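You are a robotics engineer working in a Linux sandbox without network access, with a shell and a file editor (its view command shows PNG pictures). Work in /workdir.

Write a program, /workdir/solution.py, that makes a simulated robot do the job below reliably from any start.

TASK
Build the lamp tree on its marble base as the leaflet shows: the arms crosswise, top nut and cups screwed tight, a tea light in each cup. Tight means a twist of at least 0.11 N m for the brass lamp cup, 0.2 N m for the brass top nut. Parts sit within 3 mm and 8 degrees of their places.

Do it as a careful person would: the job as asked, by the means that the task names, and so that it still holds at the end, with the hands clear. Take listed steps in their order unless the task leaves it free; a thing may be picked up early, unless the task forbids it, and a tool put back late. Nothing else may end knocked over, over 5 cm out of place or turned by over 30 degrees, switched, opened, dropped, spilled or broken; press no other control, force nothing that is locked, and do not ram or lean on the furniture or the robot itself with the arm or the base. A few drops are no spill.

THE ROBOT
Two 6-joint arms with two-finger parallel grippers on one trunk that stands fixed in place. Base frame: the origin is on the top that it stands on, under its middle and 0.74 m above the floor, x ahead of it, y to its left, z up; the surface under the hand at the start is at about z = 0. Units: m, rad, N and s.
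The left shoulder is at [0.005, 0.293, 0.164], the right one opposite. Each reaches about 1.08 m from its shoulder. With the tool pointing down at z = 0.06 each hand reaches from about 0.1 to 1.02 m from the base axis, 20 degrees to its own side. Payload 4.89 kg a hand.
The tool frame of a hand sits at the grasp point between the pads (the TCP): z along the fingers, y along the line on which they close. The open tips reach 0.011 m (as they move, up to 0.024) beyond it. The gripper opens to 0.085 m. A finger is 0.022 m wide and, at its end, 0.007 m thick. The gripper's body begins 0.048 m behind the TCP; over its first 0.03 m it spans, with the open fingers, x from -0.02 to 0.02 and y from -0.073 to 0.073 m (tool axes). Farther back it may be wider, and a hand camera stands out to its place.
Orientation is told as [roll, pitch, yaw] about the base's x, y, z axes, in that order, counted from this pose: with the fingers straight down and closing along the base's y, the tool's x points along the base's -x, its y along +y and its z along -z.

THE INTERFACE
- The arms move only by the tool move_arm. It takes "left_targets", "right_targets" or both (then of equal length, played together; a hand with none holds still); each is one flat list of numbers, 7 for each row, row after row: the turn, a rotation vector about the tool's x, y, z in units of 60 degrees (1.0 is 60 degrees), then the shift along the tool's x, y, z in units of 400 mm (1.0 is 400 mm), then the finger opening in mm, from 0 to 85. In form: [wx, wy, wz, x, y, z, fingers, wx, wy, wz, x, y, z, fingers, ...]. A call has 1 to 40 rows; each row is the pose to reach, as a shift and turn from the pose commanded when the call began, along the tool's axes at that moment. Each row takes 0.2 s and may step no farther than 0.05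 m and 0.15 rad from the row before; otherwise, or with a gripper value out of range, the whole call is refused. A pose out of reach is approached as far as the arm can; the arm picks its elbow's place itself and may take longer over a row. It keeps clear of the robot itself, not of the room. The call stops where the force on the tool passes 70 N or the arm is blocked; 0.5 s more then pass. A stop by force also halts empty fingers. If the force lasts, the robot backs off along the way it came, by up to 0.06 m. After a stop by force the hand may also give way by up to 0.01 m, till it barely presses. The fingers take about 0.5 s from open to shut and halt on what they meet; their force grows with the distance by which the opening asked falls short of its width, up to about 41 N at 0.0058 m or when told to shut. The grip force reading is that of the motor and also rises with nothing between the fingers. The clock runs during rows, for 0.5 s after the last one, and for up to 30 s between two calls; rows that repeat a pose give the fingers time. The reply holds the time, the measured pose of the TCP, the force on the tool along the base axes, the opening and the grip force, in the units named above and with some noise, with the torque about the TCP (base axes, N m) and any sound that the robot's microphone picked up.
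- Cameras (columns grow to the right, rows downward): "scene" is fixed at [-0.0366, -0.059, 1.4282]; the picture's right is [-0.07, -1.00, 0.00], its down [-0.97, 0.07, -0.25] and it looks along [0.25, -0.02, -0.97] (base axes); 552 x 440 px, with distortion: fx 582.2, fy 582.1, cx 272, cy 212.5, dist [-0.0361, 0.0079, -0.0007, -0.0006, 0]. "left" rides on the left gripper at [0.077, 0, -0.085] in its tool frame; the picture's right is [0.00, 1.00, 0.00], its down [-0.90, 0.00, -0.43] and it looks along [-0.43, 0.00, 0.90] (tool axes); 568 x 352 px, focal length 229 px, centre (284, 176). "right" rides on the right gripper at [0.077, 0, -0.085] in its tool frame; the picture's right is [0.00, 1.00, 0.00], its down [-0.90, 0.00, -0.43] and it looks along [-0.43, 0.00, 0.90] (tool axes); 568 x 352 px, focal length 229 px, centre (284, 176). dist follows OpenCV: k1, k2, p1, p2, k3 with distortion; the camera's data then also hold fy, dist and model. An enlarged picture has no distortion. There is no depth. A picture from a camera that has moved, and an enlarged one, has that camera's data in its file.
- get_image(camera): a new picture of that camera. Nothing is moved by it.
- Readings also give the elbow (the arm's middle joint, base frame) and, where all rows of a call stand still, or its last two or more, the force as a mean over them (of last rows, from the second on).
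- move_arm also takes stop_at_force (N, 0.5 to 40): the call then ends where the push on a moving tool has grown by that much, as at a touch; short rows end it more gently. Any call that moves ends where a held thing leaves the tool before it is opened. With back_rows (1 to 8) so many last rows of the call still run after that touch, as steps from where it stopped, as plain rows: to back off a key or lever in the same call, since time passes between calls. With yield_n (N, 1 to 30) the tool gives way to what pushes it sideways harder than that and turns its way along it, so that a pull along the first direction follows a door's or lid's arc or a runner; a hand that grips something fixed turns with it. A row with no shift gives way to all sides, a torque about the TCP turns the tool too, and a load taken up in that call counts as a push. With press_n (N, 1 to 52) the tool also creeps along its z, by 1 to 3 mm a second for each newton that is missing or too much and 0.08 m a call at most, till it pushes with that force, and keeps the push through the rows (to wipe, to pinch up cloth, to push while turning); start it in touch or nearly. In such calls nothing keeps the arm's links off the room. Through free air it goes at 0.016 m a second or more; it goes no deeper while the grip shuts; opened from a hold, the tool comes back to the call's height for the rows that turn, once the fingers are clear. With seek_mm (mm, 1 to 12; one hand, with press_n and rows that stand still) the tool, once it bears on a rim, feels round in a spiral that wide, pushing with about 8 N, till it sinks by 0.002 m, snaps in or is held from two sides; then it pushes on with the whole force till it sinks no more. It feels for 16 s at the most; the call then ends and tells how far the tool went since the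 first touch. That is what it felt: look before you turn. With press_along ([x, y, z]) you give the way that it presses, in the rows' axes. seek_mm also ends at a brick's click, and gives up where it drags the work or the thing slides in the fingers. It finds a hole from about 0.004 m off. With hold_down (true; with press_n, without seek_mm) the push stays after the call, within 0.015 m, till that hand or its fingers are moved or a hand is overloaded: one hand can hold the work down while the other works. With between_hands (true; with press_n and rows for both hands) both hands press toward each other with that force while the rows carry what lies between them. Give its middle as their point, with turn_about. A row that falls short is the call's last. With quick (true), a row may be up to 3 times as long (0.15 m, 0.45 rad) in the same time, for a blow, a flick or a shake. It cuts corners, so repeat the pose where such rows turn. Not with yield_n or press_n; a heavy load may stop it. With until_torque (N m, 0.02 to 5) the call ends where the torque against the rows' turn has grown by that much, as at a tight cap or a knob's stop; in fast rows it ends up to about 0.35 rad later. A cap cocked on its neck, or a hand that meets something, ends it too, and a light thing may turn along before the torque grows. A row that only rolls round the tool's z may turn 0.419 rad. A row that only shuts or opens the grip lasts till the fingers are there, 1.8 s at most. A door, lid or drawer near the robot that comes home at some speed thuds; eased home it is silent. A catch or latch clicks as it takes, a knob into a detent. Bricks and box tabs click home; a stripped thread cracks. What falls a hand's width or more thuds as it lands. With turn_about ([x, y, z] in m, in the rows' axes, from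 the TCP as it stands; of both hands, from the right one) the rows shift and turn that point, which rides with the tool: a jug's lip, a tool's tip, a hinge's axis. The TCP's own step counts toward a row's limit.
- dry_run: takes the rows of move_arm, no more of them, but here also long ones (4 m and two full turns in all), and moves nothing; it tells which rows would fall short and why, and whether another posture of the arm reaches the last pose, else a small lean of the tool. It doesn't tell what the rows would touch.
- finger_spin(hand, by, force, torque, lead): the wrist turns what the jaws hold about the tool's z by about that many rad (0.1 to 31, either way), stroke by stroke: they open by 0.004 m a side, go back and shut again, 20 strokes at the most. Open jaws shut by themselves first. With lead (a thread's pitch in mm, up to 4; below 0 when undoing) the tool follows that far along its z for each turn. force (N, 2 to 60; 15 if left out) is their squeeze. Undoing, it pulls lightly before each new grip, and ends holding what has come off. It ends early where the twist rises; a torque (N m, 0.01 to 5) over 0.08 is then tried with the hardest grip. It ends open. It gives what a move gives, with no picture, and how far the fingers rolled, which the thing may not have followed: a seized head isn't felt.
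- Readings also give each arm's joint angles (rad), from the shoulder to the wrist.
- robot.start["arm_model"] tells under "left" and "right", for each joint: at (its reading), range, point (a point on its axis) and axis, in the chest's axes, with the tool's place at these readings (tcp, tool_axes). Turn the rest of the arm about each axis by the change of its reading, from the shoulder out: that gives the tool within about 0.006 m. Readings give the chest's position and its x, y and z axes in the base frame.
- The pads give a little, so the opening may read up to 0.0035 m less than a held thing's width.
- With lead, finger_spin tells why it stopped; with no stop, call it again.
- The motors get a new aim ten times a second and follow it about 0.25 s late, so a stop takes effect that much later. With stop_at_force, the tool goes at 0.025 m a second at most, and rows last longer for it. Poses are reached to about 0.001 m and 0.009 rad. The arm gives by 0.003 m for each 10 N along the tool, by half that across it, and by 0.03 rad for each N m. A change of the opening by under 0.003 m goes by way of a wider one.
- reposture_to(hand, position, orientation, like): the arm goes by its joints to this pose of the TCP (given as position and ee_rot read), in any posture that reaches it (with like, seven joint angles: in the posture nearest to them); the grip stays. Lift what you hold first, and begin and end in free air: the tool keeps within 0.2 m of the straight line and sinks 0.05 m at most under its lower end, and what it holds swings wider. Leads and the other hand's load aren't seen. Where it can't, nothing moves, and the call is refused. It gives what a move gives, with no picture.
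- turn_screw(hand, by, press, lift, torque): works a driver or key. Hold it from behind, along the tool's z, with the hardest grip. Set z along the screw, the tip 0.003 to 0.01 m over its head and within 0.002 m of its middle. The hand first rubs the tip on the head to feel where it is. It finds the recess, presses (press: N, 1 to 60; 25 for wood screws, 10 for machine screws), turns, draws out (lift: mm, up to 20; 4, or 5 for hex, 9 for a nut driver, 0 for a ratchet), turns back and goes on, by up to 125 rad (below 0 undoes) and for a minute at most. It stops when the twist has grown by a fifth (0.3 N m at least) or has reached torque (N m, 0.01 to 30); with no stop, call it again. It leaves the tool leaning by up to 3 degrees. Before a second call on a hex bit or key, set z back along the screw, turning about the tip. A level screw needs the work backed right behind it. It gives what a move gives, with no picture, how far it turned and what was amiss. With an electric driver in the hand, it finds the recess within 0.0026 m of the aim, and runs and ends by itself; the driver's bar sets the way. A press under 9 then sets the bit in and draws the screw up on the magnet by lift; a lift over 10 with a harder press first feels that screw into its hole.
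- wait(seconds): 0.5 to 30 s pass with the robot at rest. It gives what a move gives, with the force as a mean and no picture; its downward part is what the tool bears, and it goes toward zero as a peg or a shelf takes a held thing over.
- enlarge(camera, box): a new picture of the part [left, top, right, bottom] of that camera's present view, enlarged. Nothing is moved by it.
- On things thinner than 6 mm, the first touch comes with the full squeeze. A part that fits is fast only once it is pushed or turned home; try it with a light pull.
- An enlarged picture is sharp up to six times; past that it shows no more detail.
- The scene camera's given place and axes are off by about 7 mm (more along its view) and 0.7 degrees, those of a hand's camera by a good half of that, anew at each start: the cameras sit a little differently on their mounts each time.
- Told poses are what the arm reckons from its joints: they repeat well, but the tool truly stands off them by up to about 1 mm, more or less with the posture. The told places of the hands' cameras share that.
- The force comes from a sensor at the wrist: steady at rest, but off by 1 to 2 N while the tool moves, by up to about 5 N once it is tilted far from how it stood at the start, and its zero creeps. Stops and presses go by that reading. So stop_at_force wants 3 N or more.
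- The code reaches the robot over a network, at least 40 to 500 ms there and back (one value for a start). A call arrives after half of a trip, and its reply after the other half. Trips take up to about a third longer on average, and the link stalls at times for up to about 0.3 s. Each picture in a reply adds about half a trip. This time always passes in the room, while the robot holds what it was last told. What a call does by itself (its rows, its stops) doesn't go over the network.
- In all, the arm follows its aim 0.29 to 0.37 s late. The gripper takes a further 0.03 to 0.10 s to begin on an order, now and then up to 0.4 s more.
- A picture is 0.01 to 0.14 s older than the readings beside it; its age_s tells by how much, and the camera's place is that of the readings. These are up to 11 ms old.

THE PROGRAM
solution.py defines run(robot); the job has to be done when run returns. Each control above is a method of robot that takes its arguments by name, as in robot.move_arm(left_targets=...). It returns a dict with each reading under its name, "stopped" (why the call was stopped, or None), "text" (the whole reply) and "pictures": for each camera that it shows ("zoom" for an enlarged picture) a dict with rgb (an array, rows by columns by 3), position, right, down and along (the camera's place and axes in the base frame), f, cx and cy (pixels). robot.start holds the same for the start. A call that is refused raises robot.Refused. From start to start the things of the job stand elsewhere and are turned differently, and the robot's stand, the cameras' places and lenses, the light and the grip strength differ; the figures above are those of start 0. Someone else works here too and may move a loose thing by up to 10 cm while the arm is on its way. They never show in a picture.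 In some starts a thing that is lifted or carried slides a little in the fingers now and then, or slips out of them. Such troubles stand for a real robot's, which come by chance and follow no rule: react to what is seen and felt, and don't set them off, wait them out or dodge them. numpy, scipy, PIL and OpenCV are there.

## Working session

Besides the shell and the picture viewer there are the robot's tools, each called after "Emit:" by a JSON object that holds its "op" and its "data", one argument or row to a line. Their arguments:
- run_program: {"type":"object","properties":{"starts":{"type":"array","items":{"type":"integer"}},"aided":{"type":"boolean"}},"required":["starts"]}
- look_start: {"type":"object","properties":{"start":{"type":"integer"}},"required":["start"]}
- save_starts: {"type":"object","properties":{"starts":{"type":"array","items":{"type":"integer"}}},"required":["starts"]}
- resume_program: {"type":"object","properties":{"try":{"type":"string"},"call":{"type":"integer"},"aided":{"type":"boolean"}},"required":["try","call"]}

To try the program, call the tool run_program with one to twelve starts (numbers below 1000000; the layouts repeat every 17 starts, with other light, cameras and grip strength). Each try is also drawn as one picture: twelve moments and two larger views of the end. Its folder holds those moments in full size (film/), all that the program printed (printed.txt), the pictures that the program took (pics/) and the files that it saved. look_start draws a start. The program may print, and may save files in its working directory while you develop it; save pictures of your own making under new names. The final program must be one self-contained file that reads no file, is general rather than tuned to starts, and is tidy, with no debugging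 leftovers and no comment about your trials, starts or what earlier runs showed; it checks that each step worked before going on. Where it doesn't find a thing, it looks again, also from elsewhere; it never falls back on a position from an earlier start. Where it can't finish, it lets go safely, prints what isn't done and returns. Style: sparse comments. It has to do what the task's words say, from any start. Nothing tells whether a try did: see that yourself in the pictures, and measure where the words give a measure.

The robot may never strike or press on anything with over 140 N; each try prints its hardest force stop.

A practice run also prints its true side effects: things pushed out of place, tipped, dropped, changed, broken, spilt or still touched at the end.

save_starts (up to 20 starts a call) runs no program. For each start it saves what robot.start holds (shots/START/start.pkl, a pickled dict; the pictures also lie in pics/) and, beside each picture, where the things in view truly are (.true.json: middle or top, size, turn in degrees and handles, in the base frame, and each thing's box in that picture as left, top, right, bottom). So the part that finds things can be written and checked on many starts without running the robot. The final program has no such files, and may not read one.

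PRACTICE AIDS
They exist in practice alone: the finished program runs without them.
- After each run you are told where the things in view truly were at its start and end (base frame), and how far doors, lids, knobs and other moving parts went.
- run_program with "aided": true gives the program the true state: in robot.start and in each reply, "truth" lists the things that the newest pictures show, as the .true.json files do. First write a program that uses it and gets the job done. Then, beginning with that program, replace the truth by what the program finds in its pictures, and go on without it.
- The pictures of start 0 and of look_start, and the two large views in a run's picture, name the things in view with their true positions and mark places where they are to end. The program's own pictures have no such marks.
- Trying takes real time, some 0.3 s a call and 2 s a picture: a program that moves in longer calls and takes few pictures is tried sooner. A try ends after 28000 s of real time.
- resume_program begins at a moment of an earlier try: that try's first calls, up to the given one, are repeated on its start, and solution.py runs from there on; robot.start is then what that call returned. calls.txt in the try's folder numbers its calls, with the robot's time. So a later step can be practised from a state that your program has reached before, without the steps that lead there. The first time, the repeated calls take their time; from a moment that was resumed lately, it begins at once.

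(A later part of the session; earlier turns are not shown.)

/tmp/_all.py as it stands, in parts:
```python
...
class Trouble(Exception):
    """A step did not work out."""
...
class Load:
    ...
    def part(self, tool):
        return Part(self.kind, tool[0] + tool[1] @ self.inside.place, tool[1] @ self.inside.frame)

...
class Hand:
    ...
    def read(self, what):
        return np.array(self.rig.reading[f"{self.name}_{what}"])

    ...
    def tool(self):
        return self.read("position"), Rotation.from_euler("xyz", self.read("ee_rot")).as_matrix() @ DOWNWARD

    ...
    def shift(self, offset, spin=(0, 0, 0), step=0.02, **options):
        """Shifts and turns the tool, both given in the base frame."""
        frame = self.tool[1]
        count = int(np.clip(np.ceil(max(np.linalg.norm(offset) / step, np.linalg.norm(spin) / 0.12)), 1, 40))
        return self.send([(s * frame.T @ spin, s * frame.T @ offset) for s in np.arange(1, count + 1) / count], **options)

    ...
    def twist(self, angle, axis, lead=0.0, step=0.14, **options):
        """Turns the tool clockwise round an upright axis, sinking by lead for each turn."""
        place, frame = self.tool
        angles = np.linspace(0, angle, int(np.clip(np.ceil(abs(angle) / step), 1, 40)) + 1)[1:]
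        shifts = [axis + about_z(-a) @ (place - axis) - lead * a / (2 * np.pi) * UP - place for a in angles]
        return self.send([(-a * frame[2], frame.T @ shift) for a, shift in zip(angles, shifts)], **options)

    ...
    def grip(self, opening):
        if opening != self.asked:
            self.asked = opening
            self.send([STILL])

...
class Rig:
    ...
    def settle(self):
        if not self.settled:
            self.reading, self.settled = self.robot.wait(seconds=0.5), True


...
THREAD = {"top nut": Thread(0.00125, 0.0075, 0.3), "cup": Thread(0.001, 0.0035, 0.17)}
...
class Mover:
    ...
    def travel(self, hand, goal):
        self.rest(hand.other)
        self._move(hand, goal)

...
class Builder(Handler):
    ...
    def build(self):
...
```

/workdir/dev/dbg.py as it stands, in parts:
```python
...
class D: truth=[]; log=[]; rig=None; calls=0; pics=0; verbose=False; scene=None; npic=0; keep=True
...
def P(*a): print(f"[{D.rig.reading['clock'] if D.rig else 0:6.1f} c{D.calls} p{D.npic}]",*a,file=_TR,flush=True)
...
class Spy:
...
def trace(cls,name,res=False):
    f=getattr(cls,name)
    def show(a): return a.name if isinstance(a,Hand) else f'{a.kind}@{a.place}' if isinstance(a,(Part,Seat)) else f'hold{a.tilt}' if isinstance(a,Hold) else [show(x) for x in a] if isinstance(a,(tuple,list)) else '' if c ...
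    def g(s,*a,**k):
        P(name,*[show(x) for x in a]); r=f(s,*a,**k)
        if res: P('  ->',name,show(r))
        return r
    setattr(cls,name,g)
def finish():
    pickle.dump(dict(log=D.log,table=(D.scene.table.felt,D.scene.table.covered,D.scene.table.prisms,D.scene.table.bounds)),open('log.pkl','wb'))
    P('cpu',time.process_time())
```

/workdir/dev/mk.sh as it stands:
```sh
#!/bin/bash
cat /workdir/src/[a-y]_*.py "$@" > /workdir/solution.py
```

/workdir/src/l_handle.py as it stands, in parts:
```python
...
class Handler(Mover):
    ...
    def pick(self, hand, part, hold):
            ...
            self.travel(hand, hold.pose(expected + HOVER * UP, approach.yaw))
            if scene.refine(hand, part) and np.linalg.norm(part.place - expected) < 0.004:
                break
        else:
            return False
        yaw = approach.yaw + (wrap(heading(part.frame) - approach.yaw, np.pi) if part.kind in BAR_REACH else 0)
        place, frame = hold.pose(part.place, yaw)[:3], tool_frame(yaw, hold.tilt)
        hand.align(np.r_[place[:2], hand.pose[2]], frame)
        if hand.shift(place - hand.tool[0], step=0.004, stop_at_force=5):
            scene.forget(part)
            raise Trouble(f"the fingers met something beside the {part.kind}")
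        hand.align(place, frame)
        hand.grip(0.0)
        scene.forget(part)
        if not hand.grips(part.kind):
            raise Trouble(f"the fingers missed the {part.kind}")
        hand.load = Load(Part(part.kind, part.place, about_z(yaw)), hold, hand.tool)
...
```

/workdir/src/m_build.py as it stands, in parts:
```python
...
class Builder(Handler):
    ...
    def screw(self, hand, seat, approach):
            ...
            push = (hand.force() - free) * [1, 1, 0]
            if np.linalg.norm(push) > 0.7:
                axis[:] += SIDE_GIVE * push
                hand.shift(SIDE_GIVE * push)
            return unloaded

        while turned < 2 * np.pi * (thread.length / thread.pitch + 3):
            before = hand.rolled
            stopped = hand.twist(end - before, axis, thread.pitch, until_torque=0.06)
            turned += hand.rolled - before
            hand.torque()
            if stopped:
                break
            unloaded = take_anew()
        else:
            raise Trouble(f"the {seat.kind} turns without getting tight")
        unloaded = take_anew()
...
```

```bash
cd /workdir; f=runs/015_start0/trace.txt; sed -n '/install long/,/>> screw/p' $f | grep -v "travel\|   wt\|search\|match\|forget\|-> " | sed 's/stopped in row \([0-9]*\).*/STOP \1/; s/stop_at_force/saf/' | cut -c1-170 | head -70
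```

```text
[ 150.8 c115 p41] install long arm@[0.2397 0.0412 0.072 ]
[ 150.8 c115 p41] pick right long arm@[0.4654 0.2655 0.    ] hold0.15
[ 161.3 c123 p43]   fit long armx1 pics[43] sup 0.74 at [0.4658 0.2662 0.0004] moved [0.4 0.7 0.4] err [-0.2  0.2 -0.1] tilt 0/0.0 dyaw 0.2 0.1s
[ 161.3 c123 p43]   fit long armx1 pics[43] sup 0.76 at [0.4658 0.2658 0.    ] moved [-0.  -0.1  0. ] err [-0.2 -0.2 -0.4] tilt 0/0.0 dyaw 0.1 0.1s
[ 180.7 c137 p43] aim right long arm@[0.2397 0.0412 0.072 ]
[ 186.7 c142 p44]   fit basex2 pics[44] sup 0.59 at [ 0.2395  0.0408 -0.    ] moved [-0.2 -0.4 -0. ] err [-0.5 -0.2  0.1] tilt 0/0.0 dyaw -0.6 0.1s
[ 194.0 c149 p46]   fit basex1 pics[45, 46] sup 0.95 at [ 0.2401  0.0403 -0.0008] moved [ 0.6 -0.5 -0.8] err [ 0.1 -0.7 -0.7] tilt 0/0.0 dyaw -0.6 0.2s
[ 195.6 c150 p46] inspect right
[ 196.7 c152 p47]   fit long armx1 pics[47] sup 0.69 at [0.2401 0.04   0.1948] moved [ 0.1 -1.1 -0.6] err [ 0.  -0.8 -0.6] tilt 0/0.6 dyaw -0.4 0.1s
[ 196.7 c152 p47]   fit long armx1 pics[47] sup 0.77 at [0.2401 0.0399 0.1939] moved [ 0.1 -1.2 -1.5] err [ 0.  -1.  -1.6] tilt 0/0.4 dyaw -0.4 0.1s
[ 196.7 c152 p47]   fit long armx1 pics[47] sup 0.76 at [0.2401 0.0399 0.1938] moved [ 0.1 -1.2 -1.6] err [ 0.  -1.  -1.6] tilt 0/0.4 dyaw -0.4 0.1s
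[ 202.6 c157 p47] >> lower
[ 203.8 c159 p47]    mv right 22 {'saf': 4.0} [0.2332, 0.0866, 0.1826] [0.004, -0.147, -1.424] F [-0.7, -0.8, -1.2] T [0.13, 0.03, -0.04] w 0.0299 40.2 | STOP 22
[ 210.1 c161 p47]    mv right 1 {} [0.2335, 0.0866, 0.1836] [0.005, -0.147, -1.424] F [0.2, -0.7, -1.1] T [0.13, 0.01, -0.01] w 0.0299 40.0 | None | 
[ 211.1 c162 p47]    mv right 22 {'saf': 5.5} [0.2332, 0.0866, 0.1611] [0.004, -0.147, -1.424] F [-0.1, -0.4, -0.4] T [0.1, -0.02, -0.02] w 0.0299 41.2 | None | 
[ 217.4 c164 p47]    mv right 13 {'saf': 5.5} [0.2331, 0.0868, 0.1115] [0.004, -0.147, -1.424] F [0.3, -0.8, -0.3] T [0.16, 0.04, -0.01] w 0.0299 40.2 | None | 
[ 221.9 c166 p47]    mv right 13 {'saf': 5.5} [0.233, 0.0868, 0.1004] [0.004, -0.153, -1.424] F [-0.5, -1.0, 3.4] T [-0.08, -0.03, -0.01] w 0.0299 40.8 | None | 
[ 231.4 c171 p48]   fit long armx1 pics[48] sup 0.75 at [0.2402 0.0407 0.0712] moved [ 0.1  0.4 -0.8] err [ 0.2 -0.3 -1.2] tilt 0/0.0 dyaw -0.5 0.1s
[ 231.4 c171 p48] install green bead@[0.2401 0.0403 0.087 ]
[ 231.4 c171 p48] pick right green bead@[0.4069 0.0769 0.    ] hold-0.69
[ 241.9 c180 p50]   fit green beadx1 pics[50] sup 0.94 at [ 0.4076  0.0765 -0.0005] moved [ 0.7 -0.4 -0.5] err [ 0.6  0.5 -1. ] tilt 0/0.0 0.1s
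[ 241.9 c180 p50]   fit green beadx1 pics[50] sup 0.94 at [ 0.4077  0.0765 -0.    ] moved [ 0.  0. -0.] err [ 0.7  0.5 -0.5] tilt 0/0.0 0.1s
[ 261.3 c194 p50] aim right green bead@[0.2401 0.0403 0.087 ]
[ 267.6 c199 p51]   fit basex3 pics[51] sup 0.76 at [ 0.2394  0.0409 -0.    ] moved [-0.6  0.6  0. ] err [-0.6 -0.1  0.1] tilt 0/0.0 dyaw -0.3 0.1s
[ 276.0 c207 p53]   fit basex1 pics[52, 53] sup 0.96 at [ 0.2399  0.041  -0.0004] moved [ 0.5  0.  -0.4] err [-0.1 -0.  -0.3] tilt 0/0.0 dyaw -0.3 0.1s
[ 277.6 c208 p53] inspect right
[ 278.7 c210 p54]   fit green beadx1 pics[54] sup 0.96 at [0.2403 0.0406 0.197 ] moved [ 0.6 -0.3  0.3] err [0.3 0.7 0.5] tilt 0/0.3 0.1s
[ 278.7 c210 p54]   fit green beadx1 pics[54] sup 0.96 at [0.2403 0.0406 0.1971] moved [ 0.6 -0.3  0.3] err [0.3 0.7 0.6] tilt 0/0.2 0.1s
[ 278.7 c210 p54]   fit green beadx1 pics[54] sup 0.96 at [0.2403 0.0406 0.1971] moved [ 0.6 -0.3  0.3] err [0.3 0.7 0.6] tilt 0/0.2 0.1s
[ 284.7 c215 p54] >> lower
[ 285.8 c217 p54]    mv right 22 {'saf': 4.0} [0.2403, 0.0355, 0.1841] [0.005, 0.688, -1.435] F [-1.6, 1.7, 1.8] T [-0.42, -0.12, -0.03] w 0.0352 40.1 | None | 
[ 292.2 c219 p54]    mv right 13 {'saf': 4.0} [0.2401, 0.0355, 0.1338] [0.003, 0.688, -1.436] F [-1.5, 1.5, 1.7] T [-0.38, -0.11, -0.04] w 0.0352 40.2 | None | 
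[ 296.7 c221 p54]    mv right 2 {'saf': 4.0} [0.2401, 0.0356, 0.1268] [0.005, 0.688, -1.435] F [-1.6, 1.2, 1.6] T [-0.34, -0.12, -0.03] w 0.0352 40.0 | None | 
[ 299.1 c223 p54]    mv right 9 {'saf': 4.0} [0.2403, 0.0358, 0.1211] [0.005, 0.688, -1.436] F [-1.0, 1.9, 2.4] T [-0.39, -0.05, 0.02] w 0.0352 39.9 | STOP 9
[ 307.0 c228 p55]   fit green beadx1 pics[55] sup 0.90 at [0.2399 0.0414 0.0863] moved [-0.   0.4 -0.7] err [-0.1  0.4 -1.2] tilt 0/0.0 0.1s
[ 307.0 c228 p55] install short arm@[0.2399 0.041  0.142 ]
[ 307.0 c228 p55] pick right short arm@[0.3291 0.2231 0.    ] hold0.0
[ 324.1 c237 p57]   fit short armx1 pics[57] sup 0.86 at [ 0.3295  0.2234 -0.0004] moved [ 0.4  0.2 -0.4] err [-0.5 -0.6 -0.8] tilt 0/0.0 dyaw -0.5 0.1s
[ 324.1 c237 p57]   fit short armx1 pics[57] sup 0.83 at [ 0.3296  0.2234 -0.    ] moved [-0. -0. -0.] err [-0.4 -0.6 -0.5] tilt 0/0.0 dyaw -0.5 0.1s
[ 342.2 c250 p57] aim right short arm@[0.2399 0.041  0.142 ]
[ 347.8 c255 p58]   fit basex4 pics[58] sup 0.57 at [ 0.2396  0.0404 -0.    ] moved [-0.3 -0.5 -0. ] err [-0.4 -0.6  0.1] tilt 0/0.0 dyaw -0.4 0.2s
[ 354.0 c261 p60]   fit basex1 pics[59, 60] sup 0.90 at [ 0.2397  0.0406 -0.0006] moved [ 0.1  0.2 -0.6] err [-0.3 -0.4 -0.5] tilt 0/0.0 dyaw -0.4 0.2s
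[ 355.6 c262 p60] inspect right
[ 356.8 c264 p61]   fit short armx1 pics[61] sup 0.59 at [0.239  0.0404 0.1936] moved [-0.6 -0.3 -2.2] err [ 0.1  0.4 -0.8] tilt 0/0.2 dyaw -0.5 0.1s
[ 356.8 c264 p61]   fit short armx1 pics[61] sup 0.62 at [0.2387 0.0403 0.1928] moved [-0.9 -0.4 -3. ] err [-0.1  0.3 -1.7] tilt 0/0.7 dyaw -0.5 0.1s
[ 356.8 c264 p61]   fit short armx1 pics[61] sup 0.63 at [0.2387 0.0404 0.1928] moved [-0.9 -0.3 -3. ] err [-0.2  0.4 -1.7] tilt 0/0.7 dyaw -0.5 0.1s
[ 362.7 c269 p61] >> lower
[ 363.8 c271 p61]    mv right 22 {'saf': 4.0} [0.2403, 0.0409, 0.1795] [0.003, 0.014, -2.988] F [0.1, -0.4, 0.2] T [0.06, 0.05, 0.01] w 0.0299 40.7 | None | 
[ 370.2 c273 p61]    mv right 12 {'saf': 4.0} [0.2404, 0.0409, 0.1704] [0.003, 0.014, -2.988] F [-0.1, -0.1, 1.1] T [0.01, 0.0, 0.01] w 0.0299 40.7 | STOP 12
[ 378.5 c278 p62]   fit short armx1 pics[62] sup 0.74 at [0.2398 0.0406 0.1407] moved [ 0.1  0.1 -1.3] err [-0.2 -0.4 -1.7] tilt 0/0.0 dyaw -0.3 0.1s
[ 378.5 c278 p62] install top nut@[0.2397 0.0406 0.157 ]
[ 378.5 c278 p62] pick right top nut@[0.4934 0.0666 0.    ] hold0.0
[ 388.6 c287 p64]   fit top nutx1 pics[64] sup 0.93 at [0.4929 0.0673 0.0004] moved [-0.5  0.8  0.4] err [-0.1  0.3  0.4] tilt 0/0.0 0.1s
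[ 388.6 c287 p64]   fit top nutx1 pics[64] sup 0.95 at [0.4927 0.0673 0.    ] moved [-0. -0.  0.] err [-0.3  0.3  0. ] tilt 0/0.0 0.1s
[ 407.2 c301 p64] aim right top nut@[0.2397 0.0406 0.157 ]
[ 415.4 c306 p65]   fit basex5 pics[65] sup 0.58 at [ 0.24    0.0415 -0.    ] moved [ 0.3  1.  -0. ] err [-0.   0.5  0.1] tilt 0/0.0 dyaw -0.6 0.2s
[ 421.1 c312 p67]   fit basex1 pics[66, 67] sup 0.89 at [ 0.2395  0.0408 -0.0004] moved [-0.5 -0.7 -0.4] err [-0.5 -0.2 -0.3] tilt 0/0.0 dyaw -0.6 0.2s
[ 422.8 c313 p67] inspect right
[ 423.9 c315 p68]   fit top nutx1 pics[68] sup 0.87 at [0.239  0.0414 0.1956] moved [ 0.3  0.1 -0.7] err [ 0.2  0.5 -0.4] tilt 0/0.5 0.1s
[ 423.9 c315 p68]   fit top nutx1 pics[68] sup 0.90 at [0.2391 0.0417 0.195 ] moved [ 0.3  0.3 -1.3] err [ 0.3  1.  -1. ] tilt 0/1.0 0.1s
[ 423.9 c315 p68]   fit top nutx1 pics[68] sup 0.88 at [0.2391 0.0417 0.195 ] moved [ 0.4  0.3 -1.4] err [ 0.3  1.  -1.1] tilt 0/1.0 0.1s
[ 429.9 c320 p68] >> lower
[ 431.1 c322 p68]    mv right 11 {'saf': 4.0} [0.2396, 0.0405, 0.1917] [0.0, -0.014, 1.452] F [0.3, 0.3, -2.2] T [0.02, -0.04, 0.01] w 0.0269 40.4 | STOP 11
[ 435.1 c323 p68] >> screw
```

```bash
cd /workdir; f=runs/015_start0/trace.txt; sed -n '/>> screw/,$p' $f | sed 's/stopped in row \([0-9]*\).*/STOP \1/; s/until_torque/ut/; s/\[0.24[0-9]*, 0.04[0-9]*, /[/' | cut -c1-150 > /tmp/s.txt; head -22 /tmp/s.txt; echo ...; grep -n STOP /tmp/s.txt; tail -80 /tmp/s.txt | head -26; sed -n '/>> screw/,$p' runs/015_start2/trace.txt | head -14 | cut -c1-300
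```

```text
[ 435.1 c323 p68] >> screw
[ 435.1 c323 p68] screw right top nut@[0.2395 0.0408 0.157 ] [np.float64(0.009), np.float64(1.44), np.float64(4.712)]
[ 435.1 c324 p68]    mv right 17 {'ut': 0.06} [0.2393, 0.041, 0.1912] [0.002, -0.021, -0.902] F [3.8, -3.1, -0.1] T [0.0, 0.04, 0.03] w 0.0269 40.6 | 
[ 441.7 c325 p68]    wt [0.2393, 0.041, 0.1912] [0.002, -0.021, -0.904] F [3.9, -3.3, -0.1] T [0.03, 0.04, 0.03] w 0.0269 41.0
[ 442.8 c326 p68]    mv right 1 {} [0.2393, 0.041, 0.1912] [0.002, -0.021, -0.904] F [0.0, 0.2, 0.6] T [-0.02, 0.01, 0.0] w 0.0357 0.1 | None | 
[ 444.6 c327 p68]    mv right 12 {} [0.2382, 0.0418, 0.1915] [0.015, 0.002, -2.463] F [-0.2, 0.1, 0.3] T [-0.02, -0.03, 0.0] w 0.0357 0.1 | None | 
[ 447.8 c328 p68]    wt [0.2382, 0.0418, 0.1916] [0.016, 0.002, -2.466] F [-0.2, 0.1, 0.2] T [-0.01, -0.03, 0.0] w 0.0357 0.1
[ 449.0 c329 p68]    mv right 1 {} [0.2393, 0.0418, 0.1907] [0.002, 0.002, -2.483] F [-0.2, 0.1, 0.1] T [-0.02, -0.02, 0.01] w 0.0357 0.0 | None | 
[ 450.0 c330 p68]    wt [0.2393, 0.0417, 0.1907] [0.004, 0.002, -2.483] F [-0.2, 0.1, 0.0] T [-0.02, -0.03, 0.0] w 0.0357 0.2
[ 451.1 c331 p68]    mv right 1 {} [0.2394, 0.0416, 0.1916] [-0.004, -0.005, -2.483] F [0.1, 0.0, 0.5] T [0.0, 0.03, 0.0] w 0.0357 0.1 | None | 
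[ 452.1 c332 p68]    wt [0.2394, 0.0415, 0.1915] [-0.004, -0.005, -2.483] F [0.3, -0.2, -0.1] T [0.03, 0.06, 0.01] w 0.0357 0.1
[ 453.3 c333 p68]    mv right 1 {} [0.2394, 0.0414, 0.1915] [0.004, 0.002, -2.493] F [0.2, 0.0, 0.3] T [0.01, 0.02, 0.0] w 0.0357 0.0 | None | 
[ 454.2 c334 p68]    wt [0.2393, 0.0415, 0.1915] [0.002, 0.002, -2.493] F [0.1, 0.2, 0.2] T [-0.02, 0.01, 0.0] w 0.0357 0.0
[ 455.4 c335 p68]    mv right 1 {} [0.2398, 0.0411, 0.1916] [0.004, 0.002, -2.493] F [1.9, -1.7, 0.5] T [-0.04, -0.01, -0.01] w 0.0269 6.8 | None | 
[ 456.6 c336 p68]    wt [0.2398, 0.0411, 0.1916] [0.004, 0.002, -2.493] F [1.9, -1.4, 0.4] T [-0.08, -0.02, -0.01] w 0.0269 6.4
[ 457.8 c337 p68]    mv right 1 {} [0.2399, 0.0409, 0.1916] [0.004, 0.002, -2.493] F [0.3, -0.1, 0.2] T [-0.05, -0.01, -0.02] w 0.0269 6.0 | None | 
[ 458.7 c338 p68]    mv right 34 {'ut': 0.06} [0.1906] [0.002, 0.007, -0.901] F [-0.4, -4.5, 1.1] T [-0.07, 0.07, 0.03] w 0.0265 6.6 | None | 
[ 470.7 c339 p68]    wt [0.1906] [0.002, 0.005, -0.901] F [-0.5, -4.3, 0.8] T [-0.11, 0.06, 0.03] w 0.0265 6.0
[ 471.9 c340 p68]    mv right 1 {} [0.1905] [0.002, 0.005, -0.902] F [0.0, 0.0, 0.3] T [0.01, 0.01, 0.0] w 0.0363 0.1 | None | 
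[ 473.5 c341 p68]    mv right 12 {} [0.2399, 0.0415, 0.1903] [-0.012, 0.004, -2.466] F [0.2, 0.2, 0.4] T [-0.01, 0.03, 0.0] w 0.0363 0.2 | None | 
[ 476.7 c342 p68]    wt [0.2399, 0.0414, 0.1903] [-0.012, 0.003, -2.47] F [-0.2, -0.1, 0.1] T [0.03, -0.03, 0.0] w 0.0363 0.0
[ 477.8 c343 p68]    mv right 1 {} [0.2398, 0.0414, 0.1902] [0.0, 0.004, -2.487] F [0.1, 0.0, 0.2] T [-0.01, 0.02, 0.0] w 0.0363 0.0 | None | 
...
[ 666.6 c448 p68]    mv right 1 {} [0.1847] [-0.002, 0.0, -2.511] F [-0.2, 1.1, 0.2] T [-0.02, -0.03, 0.06] w 0.0269 38.7 | None | 
[ 667.6 c449 p68]    wt [0.1847] [-0.002, 0.0, -2.513] F [0.0, 1.3, 0.3] T [0.01, 0.07, 0.02] w 0.0269 39.3
[ 668.8 c450 p68]    mv right 1 {} [0.1847] [-0.002, 0.0, -2.522] F [0.1, 0.3, 0.1] T [0.11, 0.16, 0.02] w 0.0269 39.3 | None | 
[ 669.7 c451 p68]    wt [0.1847] [-0.002, 0.0, -2.522] F [0.5, 0.8, 0.1] T [0.08, 0.18, -0.01] w 0.0269 39.0
[ 670.9 c452 p68]    mv right 1 {} [0.1847] [-0.002, 0.0, -2.53] F [0.1, 0.5, 0.2] T [0.1, 0.15, 0.01] w 0.0269 39.0 | None | 
[ 671.9 c453 p68]    wt [0.1847] [0.0, 0.0, -2.53] F [0.3, 0.1, 0.3] T [0.14, 0.18, -0.04] w 0.0269 38.7
[ 673.0 c454 p68]    mv right 1 {} [0.1846] [0.0, 0.001, -2.543] F [0.5, -0.9, 1.2] T [0.03, 0.16, -0.02] w 0.0269 38.7 | None | 
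[ 674.0 c455 p68]    wt [0.1846] [0.0, 0.0, -2.545] F [0.2, -0.8, 1.1] T [0.0, 0.09, -0.05] w 0.0269 39.0
[ 675.1 c456 p68]    mv right 1 {} [0.1846] [0.0, 0.0, -2.552] F [0.3, -0.6, 1.1] T [-0.07, -0.04, 0.0] w 0.0269 38.7 | None | 
[ 676.1 c457 p68]    wt [0.1846] [0.0, 0.002, -2.553] F [0.4, -1.2, 0.7] T [0.12, 0.16, -0.06] w 0.0269 38.6
[ 677.3 c458 p68]    mv right 1 {} [0.1846] [0.0, 0.002, -2.56] F [0.4, -0.3, 0.7] T [0.01, 0.14, -0.05] w 0.0269 39.2 | None | 
[ 678.3 c459 p68]    wt [0.1846] [0.0, 0.002, -2.56] F [0.2, -0.4, 0.8] T [-0.14, -0.06, -0.02] w 0.0269 39.3
[ 679.4 c460 p68]    mv right 1 {} [0.1846] [0.0, 0.002, -2.569] F [0.0, -0.3, 0.8] T [-0.14, -0.09, 0.0] w 0.0269 39.1 | None | 
[ 680.4 c461 p68]    wt [0.1846] [0.0, 0.002, -2.569] F [-0.1, -1.0, 1.6] T [0.02, 0.04, -0.07] w 0.0269 39.1
[ 681.6 c462 p68]    mv right 1 {} [0.1846] [0.0, 0.002, -2.58] F [0.0, -0.1, 0.6] T [0.05, 0.11, 0.0] w 0.0269 38.9 | None | 
[ 682.5 c463 p68]    wt [0.1846] [0.0, 0.002, -2.581] F [0.0, 0.5, 0.4] T [0.1, 0.13, -0.02] w 0.0269 39.6
[ 683.7 c464 p68]    mv right 1 {} [0.1846] [0.0, 0.002, -2.59] F [-0.1, 0.7, 0.4] T [0.08, 0.05, 0.06] w 0.0269 38.5 | None | 
[ 684.7 c465 p68]    wt [0.1846] [0.0, 0.002, -2.59] F [0.0, 0.4, 0.1] T [0.06, 0.13, 0.0] w 0.0269 39.1
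[ 685.9 c466 p68]    mv right 1 {} [0.1846] [0.0, 0.002, -2.601] F [0.3, 0.1, 0.2] T [0.13, 0.15, 0.06] w 0.0269 39.1 | None | 
[ 686.9 c467 p68]    wt [0.1846] [0.0, 0.002, -2.604] F [-0.1, 0.7, 0.0] T [0.05, 0.07, 0.04] w 0.0269 38.5
[ 688.0 c468 p68]    mv right 1 {} [0.1846] [0.0, 0.002, -2.609] F [0.2, 0.7, 0.2] T [0.09, 0.09, 0.07] w 0.0269 39.0 | None | 
[ 689.0 c469 p68]    wt [0.1846] [0.0, 0.002, -2.611] F [0.1, -0.8, 0.9] T [-0.08, -0.03, 0.0] w 0.0269 39.3
[ 690.1 c470 p68]    mv right 1 {} [0.1846] [0.0, 0.002, -2.618] F [0.3, -0.2, 0.2] T [0.11, 0.14, 0.0] w 0.0269 39.3 | None | 
[ 691.1 c471 p68]    wt [0.1846] [0.0, 0.002, -2.62] F [0.2, 0.6, 0.1] T [0.05, 0.15, 0.0] w 0.0269 39.0
[ 692.3 c472 p68]    mv right 1 {} [0.1846] [0.0, 0.002, -2.63] F [0.0, 1.0, 0.5] T [0.0, 0.03, 0.1] w 0.0269 39.0 | None | 
[ 693.3 c473 p68]    wt [0.1846] [0.0, 0.002, -2.632] F [-0.5, 0.0, 0.9] T [-0.19, -0.13, 0.02] w 0.0269 38.5
[ 531.8 c355 p65] >> screw
[ 531.8 c355 p65] screw right top nut@[0.3244 0.0992 0.157 ] [np.float64(0.009), np.float64(1.44), np.float64(4.712)]
[ 531.8 c356 p65]    mv right 17 {'until_torque': 0.06} [0.3244, 0.0993, 0.191] [0.004, -0.007, -0.913] F [3.3, 2.5, -0.1] T [0.03, 0.07, 0.07] w 0.027 25.1 | None | 
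[ 538.1 c357 p65]    wt [0.3244, 0.0993, 0.191] [0.003, -0.009, -0.915] F [2.9, 2.5, -0.1] T [0.02, 0.0, 0.06] w 0.027 24.6
[ 539.4 c358 p65]    mv right 1 {} [0.3245, 0.0994, 0.191] [0.003, -0.009, -0.915] F [-0.1, -0.1, 0.8] T [0.04, 0.0, 0.02] w 0.0365 0.1 | None | 
[ 541.1 c359 p65]    mv right 12 {} [0.324, 0.0988, 0.1909] [0.005, 0.003, -2.475] F [-0.1, -0.4, 0.3] T [0.08, 0.0, 0.02] w 0.0365 0.0 | None | 
[ 544.7 c360 p65]    wt [0.324, 0.0988, 0.1908] [0.005, 0.002, -2.475] F [-0.3, -0.5, -0.1] T [0.08, -0.04, 0.03] w 0.0365 0.0
[ 545.9 c361 p65]    mv right 1 {} [0.3247, 0.0994, 0.1912] [-0.004, 0.003, -2.489] F [-0.2, -0.4, 0.1] T [0.06, -0.03, 0.0] w 0.0365 0.1 | None | 
[ 547.0 c362 p65]    wt [0.3247, 0.0994, 0.1912] [0.0, 0.003, -2.487] F [0.3, 0.1, 0.0] T [-0.02, 0.07, 0.0] w 0.0365 0.1
[ 548.3 c363 p65]    mv right 1 {} [0.3231, 0.0997, 0.1911] [0.0, 0.003, -2.487] F [0.5, -0.1, 0.4] T [0.03, 0.09, 0.0] w 0.0365 0.1 | None | 
[ 549.4 c364 p65]    wt [0.3232, 0.0997, 0.1911] [0.0, 0.003, -2.487] F [0.8, 0.0, 0.0] T [0.01, 0.13, 0.01] w 0.0365 0.1
[ 550.6 c365 p65]    mv right 1 {} [0.3249, 0.0995, 0.1911] [-0.002, -0.005, -2.487] F [0.1, -0.5, 0.2] T [0.08, 0.01, 0.0] w 0.0365 0.1 | None | 
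[ 551.8 c366 p65]    wt [0.3249, 0.0994, 0.1911] [-0.002, -0.005, -2.487] F [0.2, -0.3, 0.1] T [0.05, 0.04, 0.0] w 0.0365 0.1
[ 553.0 c367 p65]    mv right 1 {} [0.3249, 0.0995, 0.1912] [-0.002, -0.005, -2.487] F [-0.2, -0.3, 0.4] T [0.06, -0.01, -0.01] w 0.027 7.3 | None | 
```

```bash
cd /workdir; cat > dev/r3.py <<'EOF'
for n in ('install',): trace(Builder,n,True)
def small(m):
    h=m.hands[1]; m.travel(h,np.array([0.33,-0.1,0.3,0,0])); r=D.rig
    def go(d,spin=(0,0,0)):
        p0=h.tool[0]; h.shift(np.array(d)/1000,np.array(spin)); p1=h.tool[0]; r.settle(); p2=h.tool[0]
        P('ask',d,spin,'got',np.round((p1-p0)*1000,1),np.round((p2-p0)*1000,1),h.read('ee_rot'),h.read('joint angles'))
    for d in [.5]*3+[-.5]*3+[.2]*3+[-.2]*2+[1,-1,1,-1,0,0]: go([d,0,0])
    for d in [.5]*2+[-.5]*2+[.5]: go([0,d,0])
    for d in [.5]*2+[-.5]*2+[.5]: go([0,0,d])
    for a in [.004]*2+[-.004]*2: go([0,0,0],(0,a,0))
    for a in [.004]*2+[-.004]*2: go([0,0,0],(a,0,0))
    for a in [.004]*2+[-.004]*2: go([0,0,0],(0,0,a))
def tq(h,secs,n):
    out=[]
    for _ in range(n): D.rig.reading=D.rig.robot.wait(seconds=secs); out.append(h.read('ft_torque')[2])
    return np.array(out)
def spin(h,**k):
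    q=h.rolled; t=D.rig.reading['clock']; r=D.rig.reading=D.rig.robot.finger_spin(hand=h.name,**k); h.asked=h.width
    P('spin',k,'rolled',round(h.rolled-q,2),'in',round(r['clock']-t,1),h.pose,h.width,'|',' / '.join(l for l in r['text'].split('\n') if not l.startswith(('left','right','chest','clock','stops so'))))
    return r
N=[0]
def screw(self,hand,seat,approach):
    th=THREAD[seat.kind]; axis=hand.load.part(hand.tool).place; hand.load=None; P('approach',approach)
    P('tq .5',tq(hand,.5,6),'tq 3',tq(hand,3,6))
    if seat.kind=='top nut':
        for by in (0.5,1.0,2.0,3.0,5.0): spin(hand,by=by,force=15,torque=.3,lead=1.25)
        for k in range(3):
            if 'twist' in spin(hand,by=20,force=15,torque=.3,lead=1.25)['text']: break
        return
    for k in range(12):
        if 'twist' in spin(hand,by=4,force=15,torque=.05,lead=1.0)['text']: break
    N[0]+=1; P('MARK cup'); hand.grip(0.0); axis=hand.tool[0]; q=hand.rolled
    hand.twist(-0.2,axis,th.pitch)
    for k in range(40):
        hand.twist(0.03,axis,th.pitch); r=D.rig.reading; t=tq(hand,.5,3)
        P(f'{hand.rolled-q:.3f}',r[hand.name+'_ft_torque'][2],t,hand.read('ft_force'),' / '.join(l for l in r['text'].split('\n') if not l.startswith(('left','right','chest','clock','stops so'))))
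    raise Trouble('end')
Builder.screw=screw
def run(robot):
    m=Builder(Spy(robot))
    try:
        sv=m.survey
        def survey(): sv(); small(m)
        m.survey=survey
        m.build(); print('done')
    except Exception: P(traceback.format_exc()); print(traceback.format_exc()[-100:])
    finish()
EOF
dev/mk.sh dev/dbg.py dev/r3.py
```

```text
(no output)
```

Emit:
{"op": "run_program", "data": {
  "starts": [0],
  "aided": true
}}

```text
start 0: the program ran to its end; ended at 1133 s after 653 calls; force stops 0; side effects: lamp cup is still touched; picture: runs/016_start0/film.png
truly, at the start (base frame, m): marble lamp base middle [0.24, 0.041, 0.084], turned 9.0 degrees; red bead middle [0.455, -0.113, 0.02], turned -78.0 degrees; long lamp arm middle [0.466, 0.266, 0.012], turned -96.0 degrees; tea light middle [0.325, -0.443, 0.009], turned -79.0 degrees; tea light middle [0.291, -0.11, 0.009], turned -174.0 degrees; green bead middle [0.407, 0.076, 0.028], turned 136.0 degrees; short lamp arm middle [0.33, 0.224, 0.012], turned 8.0 degrees; tea light middle [0.531, -0.337, 0.009], turned 42.0 degrees; tea light middle [0.413, -0.194, 0.009], turned 24.0 degrees; brass lamp cup middle [0.408, -0.399, 0.012], turned 79.0 degrees; brass lamp cup middle [0.273, -0.2, 0.012], turned 55.0 degrees; brass lamp cup middle [0.297, -0.286, 0.012], turned 93.0 degrees; brass lamp cup middle [0.404, -0.026, 0.012], turned 145.0 degrees; brass top nut middle [0.493, 0.067, 0.023], turned -28.0 degrees; lamp tree leaflet middle [0.635, 0.0, 0.133], turned -90.0 degrees
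truly, at the end (base frame, m): marble lamp base middle [0.238, 0.042, 0.084], turned 10.0 degrees; red bead middle [0.237, 0.042, 0.052], turned -78.0 degrees; long lamp arm middle [0.238, 0.042, 0.083], turned -84.0 degrees; tea light middle [0.325, -0.443, 0.009], turned -79.0 degrees; tea light middle [0.291, -0.11, 0.009], turned -174.0 degrees; green bead middle [0.238, 0.042, 0.114], turned 157.0 degrees; short lamp arm middle [0.238, 0.042, 0.153], turned 8.0 degrees; tea light middle [0.531, -0.337, 0.009], turned 42.0 degrees; tea light middle [0.413, -0.194, 0.009], turned 24.0 degrees; brass lamp cup middle [0.408, -0.399, 0.012], turned 79.0 degrees; brass lamp cup middle [0.273, -0.2, 0.012], turned 55.0 degrees; brass lamp cup middle [0.297, -0.286, 0.012], turned 93.0 degrees; brass lamp cup middle [0.226, 0.141, 0.099], turned 76.0 degrees; brass top nut middle [0.238, 0.042, 0.18], turned -153.0 degrees; red pot middle [0.323, 0.523, 0.009], turned -90.0 degrees; painted pine box middle [0.423, 0.5, 0.013], turned -88.0 degrees
^^^^^^^^
  File "solution.py", line 1775, in screw
    raise Trouble('end')
<run_path>.Trouble: end
```

```bash
cd /workdir; f=runs/016_start0/trace.txt; grep " ask " $f | cut -d']' -f2- | cut -c1-170; grep "tq \|spin\|approach" $f | cut -c1-330; sed -n '/MARK/,$p' $f | head -42 | cut -c1-150
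```

```text
 ask [0.5, 0, 0] (0, 0, 0) got [0.  0.1 0. ] [0.  0.1 0. ] [ 0.    -0.005  0.   ] [ 0.546 -0.223  0.     1.887  1.667  1.574  0.546]
 ask [0.5, 0, 0] (0, 0, 0) got [1.4 0.1 0.1] [1.4 0.1 0.1] [ 0.    -0.005  0.   ] [ 0.545 -0.222  0.     1.885  1.667  1.574  0.545]
 ask [0.5, 0, 0] (0, 0, 0) got [0. 0. 0.] [0. 0. 0.] [ 0.    -0.005  0.   ] [ 0.545 -0.222  0.     1.885  1.667  1.574  0.545]
 ask [-0.5, 0, 0] (0, 0, 0) got [0. 0. 0.] [0. 0. 0.] [ 0.    -0.005  0.   ] [ 0.545 -0.222  0.     1.885  1.667  1.574  0.545]
 ask [-0.5, 0, 0] (0, 0, 0) got [0. 0. 0.] [0. 0. 0.] [ 0.    -0.005  0.   ] [ 0.545 -0.222  0.     1.885  1.667  1.574  0.545]
 ask [-0.5, 0, 0] (0, 0, 0) got [-1.3  0.  -0.1] [-1.2  0.  -0.1] [ 0.    -0.005  0.   ] [ 0.546 -0.223  0.     1.887  1.667  1.574  0.546]
 ask [0.2, 0, 0] (0, 0, 0) got [0. 0. 0.] [0. 0. 0.] [ 0.    -0.005  0.   ] [ 0.546 -0.223  0.     1.887  1.667  1.574  0.546]
 ask [0.2, 0, 0] (0, 0, 0) got [0. 0. 0.] [0. 0. 0.] [ 0.    -0.005  0.   ] [ 0.546 -0.223  0.     1.887  1.667  1.574  0.546]
 ask [0.2, 0, 0] (0, 0, 0) got [0. 0. 0.] [0. 0. 0.] [ 0.    -0.005  0.   ] [ 0.546 -0.223  0.     1.887  1.667  1.574  0.546]
 ask [-0.2, 0, 0] (0, 0, 0) got [0. 0. 0.] [0. 0. 0.] [ 0.    -0.005  0.   ] [ 0.546 -0.223  0.     1.887  1.667  1.574  0.546]
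 ask [-0.2, 0, 0] (0, 0, 0) got [0. 0. 0.] [0. 0. 0.] [ 0.    -0.005  0.   ] [ 0.546 -0.223  0.     1.887  1.667  1.574  0.546]
 ask [1, 0, 0] (0, 0, 0) got [ 1.   0.  -0.2] [ 1.   0.  -0.2] [ 0.    -0.005  0.   ] [ 0.545 -0.222  0.     1.885  1.667  1.574  0.545]
 ask [-1, 0, 0] (0, 0, 0) got [-1.2  0.   0. ] [-1.1  0.   0. ] [ 0.    -0.005  0.   ] [ 0.546 -0.223  0.     1.887  1.667  1.574  0.546]
 ask [1, 0, 0] (0, 0, 0) got [ 1.   0.1 -0.1] [ 1.   0.1 -0.1] [ 0.    -0.005  0.   ] [ 0.545 -0.222  0.     1.885  1.669  1.574  0.545]
 ask [-1, 0, 0] (0, 0, 0) got [-1.   0.2  0.3] [-1.   0.2  0.3] [ 0.    -0.005  0.   ] [ 0.546 -0.223  0.     1.887  1.667  1.574  0.546]
 ask [0, 0, 0] (0, 0, 0) got [0. 0. 0.] [0. 0. 0.] [ 0.    -0.005  0.   ] [ 0.546 -0.223  0.     1.887  1.667  1.574  0.546]
 ask [0, 0, 0] (0, 0, 0) got [0. 0. 0.] [0. 0. 0.] [ 0.    -0.005  0.   ] [ 0.546 -0.223  0.     1.887  1.667  1.574  0.546]
 ask [0, 0.5, 0] (0, 0, 0) got [0. 0. 0.] [0. 0. 0.] [ 0.    -0.005  0.   ] [ 0.546 -0.223  0.     1.887  1.667  1.574  0.546]
 ask [0, 0.5, 0] (0, 0, 0) got [ 0.1  0.9 -0.2] [ 0.   0.9 -0.2] [ 0.    -0.005  0.   ] [ 0.548 -0.22   0.     1.885  1.669  1.574  0.548]
 ask [0, -0.5, 0] (0, 0, 0) got [ 0.1 -1.1  0. ] [ 0.2 -1.1  0. ] [ 0.    -0.005  0.   ] [ 0.546 -0.223  0.     1.887  1.667  1.574  0.546]
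 ask [0, -0.5, 0] (0, 0, 0) got [0. 0. 0.] [0. 0. 0.] [ 0.    -0.005  0.   ] [ 0.546 -0.223  0.     1.887  1.667  1.574  0.546]
 ask [0, 0.5, 0] (0, 0, 0) got [0. 0. 0.] [0. 0. 0.] [ 0.    -0.005  0.   ] [ 0.546 -0.223  0.     1.887  1.669  1.574  0.546]
 ask [0, 0, 0.5] (0, 0, 0) got [0. 0. 0.] [0. 0. 0.] [ 0.    -0.005  0.   ] [ 0.546 -0.223  0.     1.887  1.669  1.574  0.546]
 ask [0, 0, 0.5] (0, 0, 0) got [-0.3  0.   0.8] [-0.2  0.   0.8] [ 0.    -0.005  0.   ] [ 0.546 -0.223  0.     1.885  1.665  1.574  0.546]
 ask [0, 0, -0.5] (0, 0, 0) got [ 0.2  0.  -0.8] [ 0.2  0.  -0.8] [ 0.    -0.005  0.   ] [ 0.546 -0.223  0.     1.887  1.669  1.574  0.546]
 ask [0, 0, -0.5] (0, 0, 0) got [0. 0. 0.] [0. 0. 0.] [ 0.    -0.005  0.   ] [ 0.546 -0.223  0.     1.887  1.669  1.574  0.546]
 ask [0, 0, 0.5] (0, 0, 0) got [0. 0. 0.] [0. 0. 0.] [ 0.    -0.005  0.   ] [ 0.546 -0.223  0.     1.887  1.669  1.574  0.546]
 ask [0, 0, 0] (0, 0.004, 0) got [ 0.   0.1 -0.1] [0. 0. 0.] [0.    0.004 0.   ] [ 0.543 -0.22   0.     1.883  1.66   1.569  0.543]
 ask [0, 0, 0] (0, 0.004, 0) got [0. 0. 0.] [0. 0. 0.] [0.    0.004 0.   ] [ 0.543 -0.22   0.     1.883  1.66   1.569  0.543]
 ask [0, 0, 0] (0, -0.004, 0) got [0. 0. 0.] [0. 0. 0.] [0.    0.004 0.   ] [ 0.543 -0.22   0.     1.883  1.66   1.569  0.543]
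 ask [0, 0, 0] (0, -0.004, 0) got [0.1 0.  0. ] [-0.1  0.  -0.1] [ 0.    -0.005  0.   ] [ 0.546 -0.223  0.     1.887  1.669  1.574  0.546]
 ask [0, 0, 0] (0.004, 0, 0) got [0.  0.  0.1] [ 0.  -0.1  0. ] [ 0.009 -0.005  0.   ] [ 0.541 -0.227  0.     1.892  1.674  1.567  0.543]
 ask [0, 0, 0] (0.004, 0, 0) got [0. 0. 0.] [0. 0. 0.] [ 0.009 -0.005  0.   ] [ 0.541 -0.227  0.     1.892  1.674  1.567  0.543]
 ask [0, 0, 0] (-0.004, 0, 0) got [0. 0. 0.] [0. 0. 0.] [ 0.009 -0.005  0.   ] [ 0.541 -0.227  0.     1.892  1.674  1.567  0.543]
 ask [0, 0, 0] (-0.004, 0, 0) got [0. 0. 0.] [0. 0. 0.] [ 0.009 -0.005  0.   ] [ 0.541 -0.227  0.     1.892  1.674  1.567  0.543]
 ask [0, 0, 0] (0, 0, 0.004) got [0. 0. 0.] [0. 0. 0.] [ 0.009 -0.005  0.   ] [ 0.541 -0.227  0.     1.892  1.674  1.567  0.543]
 ask [0, 0, 0] (0, 0, 0.004) got [ 0.1  0.  -0.1] [0.  0.1 0. ] [ 0.    -0.005  0.009] [ 0.546 -0.223  0.     1.887  1.669  1.574  0.538]
 ask [0, 0, 0] (0, 0, -0.004) got [0.1 0.  0. ] [0.1 0.  0. ] [ 0.    -0.005  0.   ] [ 0.546 -0.223  0.     1.887  1.669  1.574  0.546]
 ask [0, 0, 0] (0, 0, -0.004) got [0. 0. 0.] [-0.1  0.   0. ] [ 0.    -0.005  0.   ] [ 0.546 -0.223  0.     1.887  1.669  1.574  0.546]
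[ 520.1 c404 p65] approach Approach(room=np.float64(0.008599325557053089), yaw=np.float64(1.4398966328953167), swing=np.float64(4.712388980384684))
[ 548.9 c416 p65] tq .5 [0.01 0.01 0.01 0.01 0.   0.  ] tq 3 [0.01 0.01 0.   0.   0.   0.  ]
[ 554.6 c417 p65] spin {'by': 0.5, 'force': 15, 'torque': 0.3, 'lead': 1.25} rolled 0.5 in 5.7 [0.24   0.0409 0.1908 0.95   0.    ] 0.0407 | fingers rolled: 0.506 / strokes: 1
[ 561.2 c418 p65] spin {'by': 1.0, 'force': 15, 'torque': 0.3, 'lead': 1.25} rolled 1.0 in 6.6 [ 0.2402  0.0406  0.1908 -0.049  -0.    ] 0.0407 | fingers rolled: 0.995 / strokes: 1
[ 576.7 c419 p65] spin {'by': 2.0, 'force': 15, 'torque': 0.3, 'lead': 1.25} rolled 0.94 in 15.5 [ 0.2395  0.0408  0.1905 -0.991  -0.    ] 0.0407 | fingers rolled: 2.007 / strokes: 3
[ 599.5 c420 p65] spin {'by': 3.0, 'force': 15, 'torque': 0.3, 'lead': 1.25} rolled -0.13 in 22.8 [ 0.2398  0.0409  0.1898 -0.857   0.    ] 0.0407 | fingers rolled: 3.002 / strokes: 3
[ 627.4 c421 p65] spin {'by': 5.0, 'force': 15, 'torque': 0.3, 'lead': 1.25} rolled -1.3 in 27.9 [0.24   0.0408 0.1886 0.443  0.005 ] 0.0407 | fingers rolled: 4.992 / strokes: 3
[ 690.9 c422 p65] spin {'by': 20, 'force': 15, 'torque': 0.3, 'lead': 1.25} rolled 2.11 in 63.5 [ 0.2396  0.0413  0.1848 -1.6539  0.007 ] 0.0407 | fingers rolled: 17.802 / strokes: 7
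[ 737.9 c423 p65] spin {'by': 20, 'force': 15, 'torque': 0.3, 'lead': 1.25} rolled -1.46 in 47.0 [ 0.2395  0.0407  0.1834 -0.192   0.014 ] 0.0407 | fingers rolled: 8.447 / strokes: 5 / stopped: the twist at the wrist rose to the torque asked for
[ 806.5 c474 p72] approach Approach(room=np.float64(0.011529017120599748), yaw=np.float64(-1.1780972450961746), swing=np.float64(4.712388980384684))
[ 835.3 c486 p72] tq .5 [-0.05 -0.05 -0.05 -0.04 -0.03 -0.03] tq 3 [-0.03 -0.03 -0.03 -0.05 -0.04 -0.03]
[ 855.3 c487 p72] spin {'by': 4, 'force': 15, 'torque': 0.05, 'lead': 1.0} rolled 0.84 in 20.0 [ 0.226   0.1403  0.1214 -2.01   -0.004 ] 0.0672 | fingers rolled: 3.997 / strokes: 3
[ 874.3 c488 p72] spin {'by': 4, 'force': 15, 'torque': 0.05, 'lead': 1.0} rolled 0.84 in 19.0 [ 0.2257  0.1406  0.1209 -2.847  -0.004 ] 0.0672 | fingers rolled: 3.997 / strokes: 2
[ 902.8 c489 p72] spin {'by': 4, 'force': 15, 'torque': 0.05, 'lead': 1.0} rolled -2.3 in 28.5 [ 0.224   0.141   0.1207 -0.56    0.002 ] 0.0672 | fingers rolled: 3.997 / strokes: 3
[ 924.3 c490 p72] spin {'by': 4, 'force': 15, 'torque': 0.05, 'lead': 1.0} rolled 0.82 in 21.5 [ 0.2241  0.1404  0.1205 -1.3941 -0.004 ] 0.0672 | fingers rolled: 3.997 / strokes: 3
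[ 952.2 c491 p72] spin {'by': 4, 'force': 15, 'torque': 0.05, 'lead': 1.0} rolled -0.59 in 27.9 [ 0.224   0.141   0.1205 -0.8049  0.004 ] 0.0676 | fingers rolled: 2.269 / strokes: 4 / stopped: the twist at the wrist rose to the torque asked for
    self.screw(hand, seat, approach)
[ 952.2 c491 p72] MARK cup
[ 959.8 c497 p72] -0.175 0.01 [ 0.01 -0.02 -0.02] [-0.5  0.3  0.4] 
[ 964.2 c501 p72] -0.147 0.0 [ 0.   -0.01 -0.01] [-0.1  0.3  0.5] 
[ 968.7 c505 p72] -0.116 0.02 [ 0.02  0.01 -0.01] [0.  0.7 0.6] 
[ 973.1 c509 p72] -0.086 0.03 [0.01 0.01 0.01] [-1.1  0.9  0.9] 
[ 977.5 c513 p72] -0.051 0.04 [0.02 0.02 0.02] [-0.4  0.1  0. ] 
[ 982.0 c517 p72] -0.027 0.05 [0.06 0.06 0.03] [0.  0.7 0.3] 
[ 986.5 c521 p72] 0.007 0.08 [0.07 0.06 0.05] [0.8 0.1 0.1] 
[ 990.9 c525 p72] 0.040 0.09 [0.06 0.04 0.06] [0.4 0.1 0. ] 
[ 995.3 c529 p72] 0.069 0.11 [0.08 0.06 0.06] [0.3 0.1 0. ] 
[ 999.8 c533 p72] 0.096 0.11 [0.08 0.07 0.05] [-0.3  0.1  0.1] 
[1004.2 c537 p72] 0.127 0.14 [0.12 0.08 0.05] [-0.2 -0.3  0.3] 
[1008.7 c541 p72] 0.160 0.14 [-0.01 -0.03 -0.04] [-0.8  0.2  0.4] 
[1013.1 c545 p72] 0.188 0.15 [0.15 0.1  0.06] [0.4 0.1 0.4] 
[1017.6 c549 p72] 0.221 0.15 [0.11 0.1  0.11] [ 1.1  0.7 -0.1] 
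[1022.0 c553 p72] 0.242 0.16 [0.17 0.17 0.15] [ 1.  -0.3  0. ] 
[1026.5 c557 p72] 0.281 0.15 [0.12 0.11 0.08] [0.6 0.3 0. ] 
[1030.9 c561 p72] 0.307 0.15 [0.14 0.12 0.14] [1.  3.8 0.7] 
[1035.3 c565 p72] 0.340 0.14 [0.1  0.1  0.09] [0.3 0.3 0.2] 
[1039.8 c569 p72] 0.361 0.38 [0.38 0.36 0.37] [3.2 3.2 0. ] 
[1044.2 c573 p72] 0.397 0.56 [0.45 0.43 0.42] [3.  1.2 0.2] 
[1048.7 c577 p72] 0.420 0.71 [0.64 0.64 0.64] [5.1 3.4 0.5] 
[1053.1 c581 p72] 0.443 0.82 [0.84 0.8  0.83] [ 6.9  4.5 -0.1] 
[1057.7 c585 p72] 0.474 0.89 [0.85 0.83 0.85] [6.4 3.4 0.2] 
[1062.2 c589 p72] 0.502 0.88 [0.75 0.81 0.84] [6.9 2.9 0.2] 
[1066.7 c593 p72] 0.535 0.68 [0.67 0.66 0.69] [4.3 7.2 1. ] 
[1071.1 c597 p72] 0.563 0.71 [0.71 0.7  0.64] [4.1 3.6 0.3] 
[1075.5 c601 p72] 0.598 0.66 [0.62 0.65 0.61] [5.2 1.7 0.4] 
[1080.0 c605 p72] 0.623 0.59 [0.59 0.56 0.55] [4.4 2.5 0.3] 
[1084.5 c609 p72] 0.659 0.48 [0.46 0.45 0.48] [4.6 2.4 0.2] 
[1088.9 c613 p72] 0.691 0.45 [0.43 0.42 0.43] [ 3.6  0.9 -0.4] 
[1093.3 c617 p72] 0.727 0.25 [0.25 0.25 0.25] [2.2 0.7 0.8] 
[1097.8 c621 p72] 0.762 0.23 [0.2  0.2  0.19] [0.7 0.4 0.6] 
[1102.2 c625 p72] 0.790 0.31 [0.28 0.29 0.28] [2.6 0.  0.4] 
[1106.7 c629 p72] 0.820 0.49 [0.48 0.47 0.42] [ 3.5 -0.4  0.6] 
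[1111.1 c633 p72] 0.848 0.68 [0.6  0.63 0.57] [4.5 1.1 0.5] 
[1115.5 c637 p72] 0.863 0.77 [0.73 0.67 0.64] [5.7 1.9 0.2] 
[1120.0 c641 p72] 0.895 0.89 [0.95 0.8  0.84] [6.4 2.1 1. ] 
[1124.4 c645 p72] 0.926 0.76 [0.75 0.7  0.72] [6.1 1.6 0.1] 
[1128.9 c649 p72] 0.954 0.7 [0.67 0.68 0.68] [6.3 0.9 0.2] 
[1133.3 c653 p72] 0.989 0.66 [0.56 0.55 0.55] [5.  0.5 0.3] 
[1133.3 c653 p72] Traceback (most recent call last):
```

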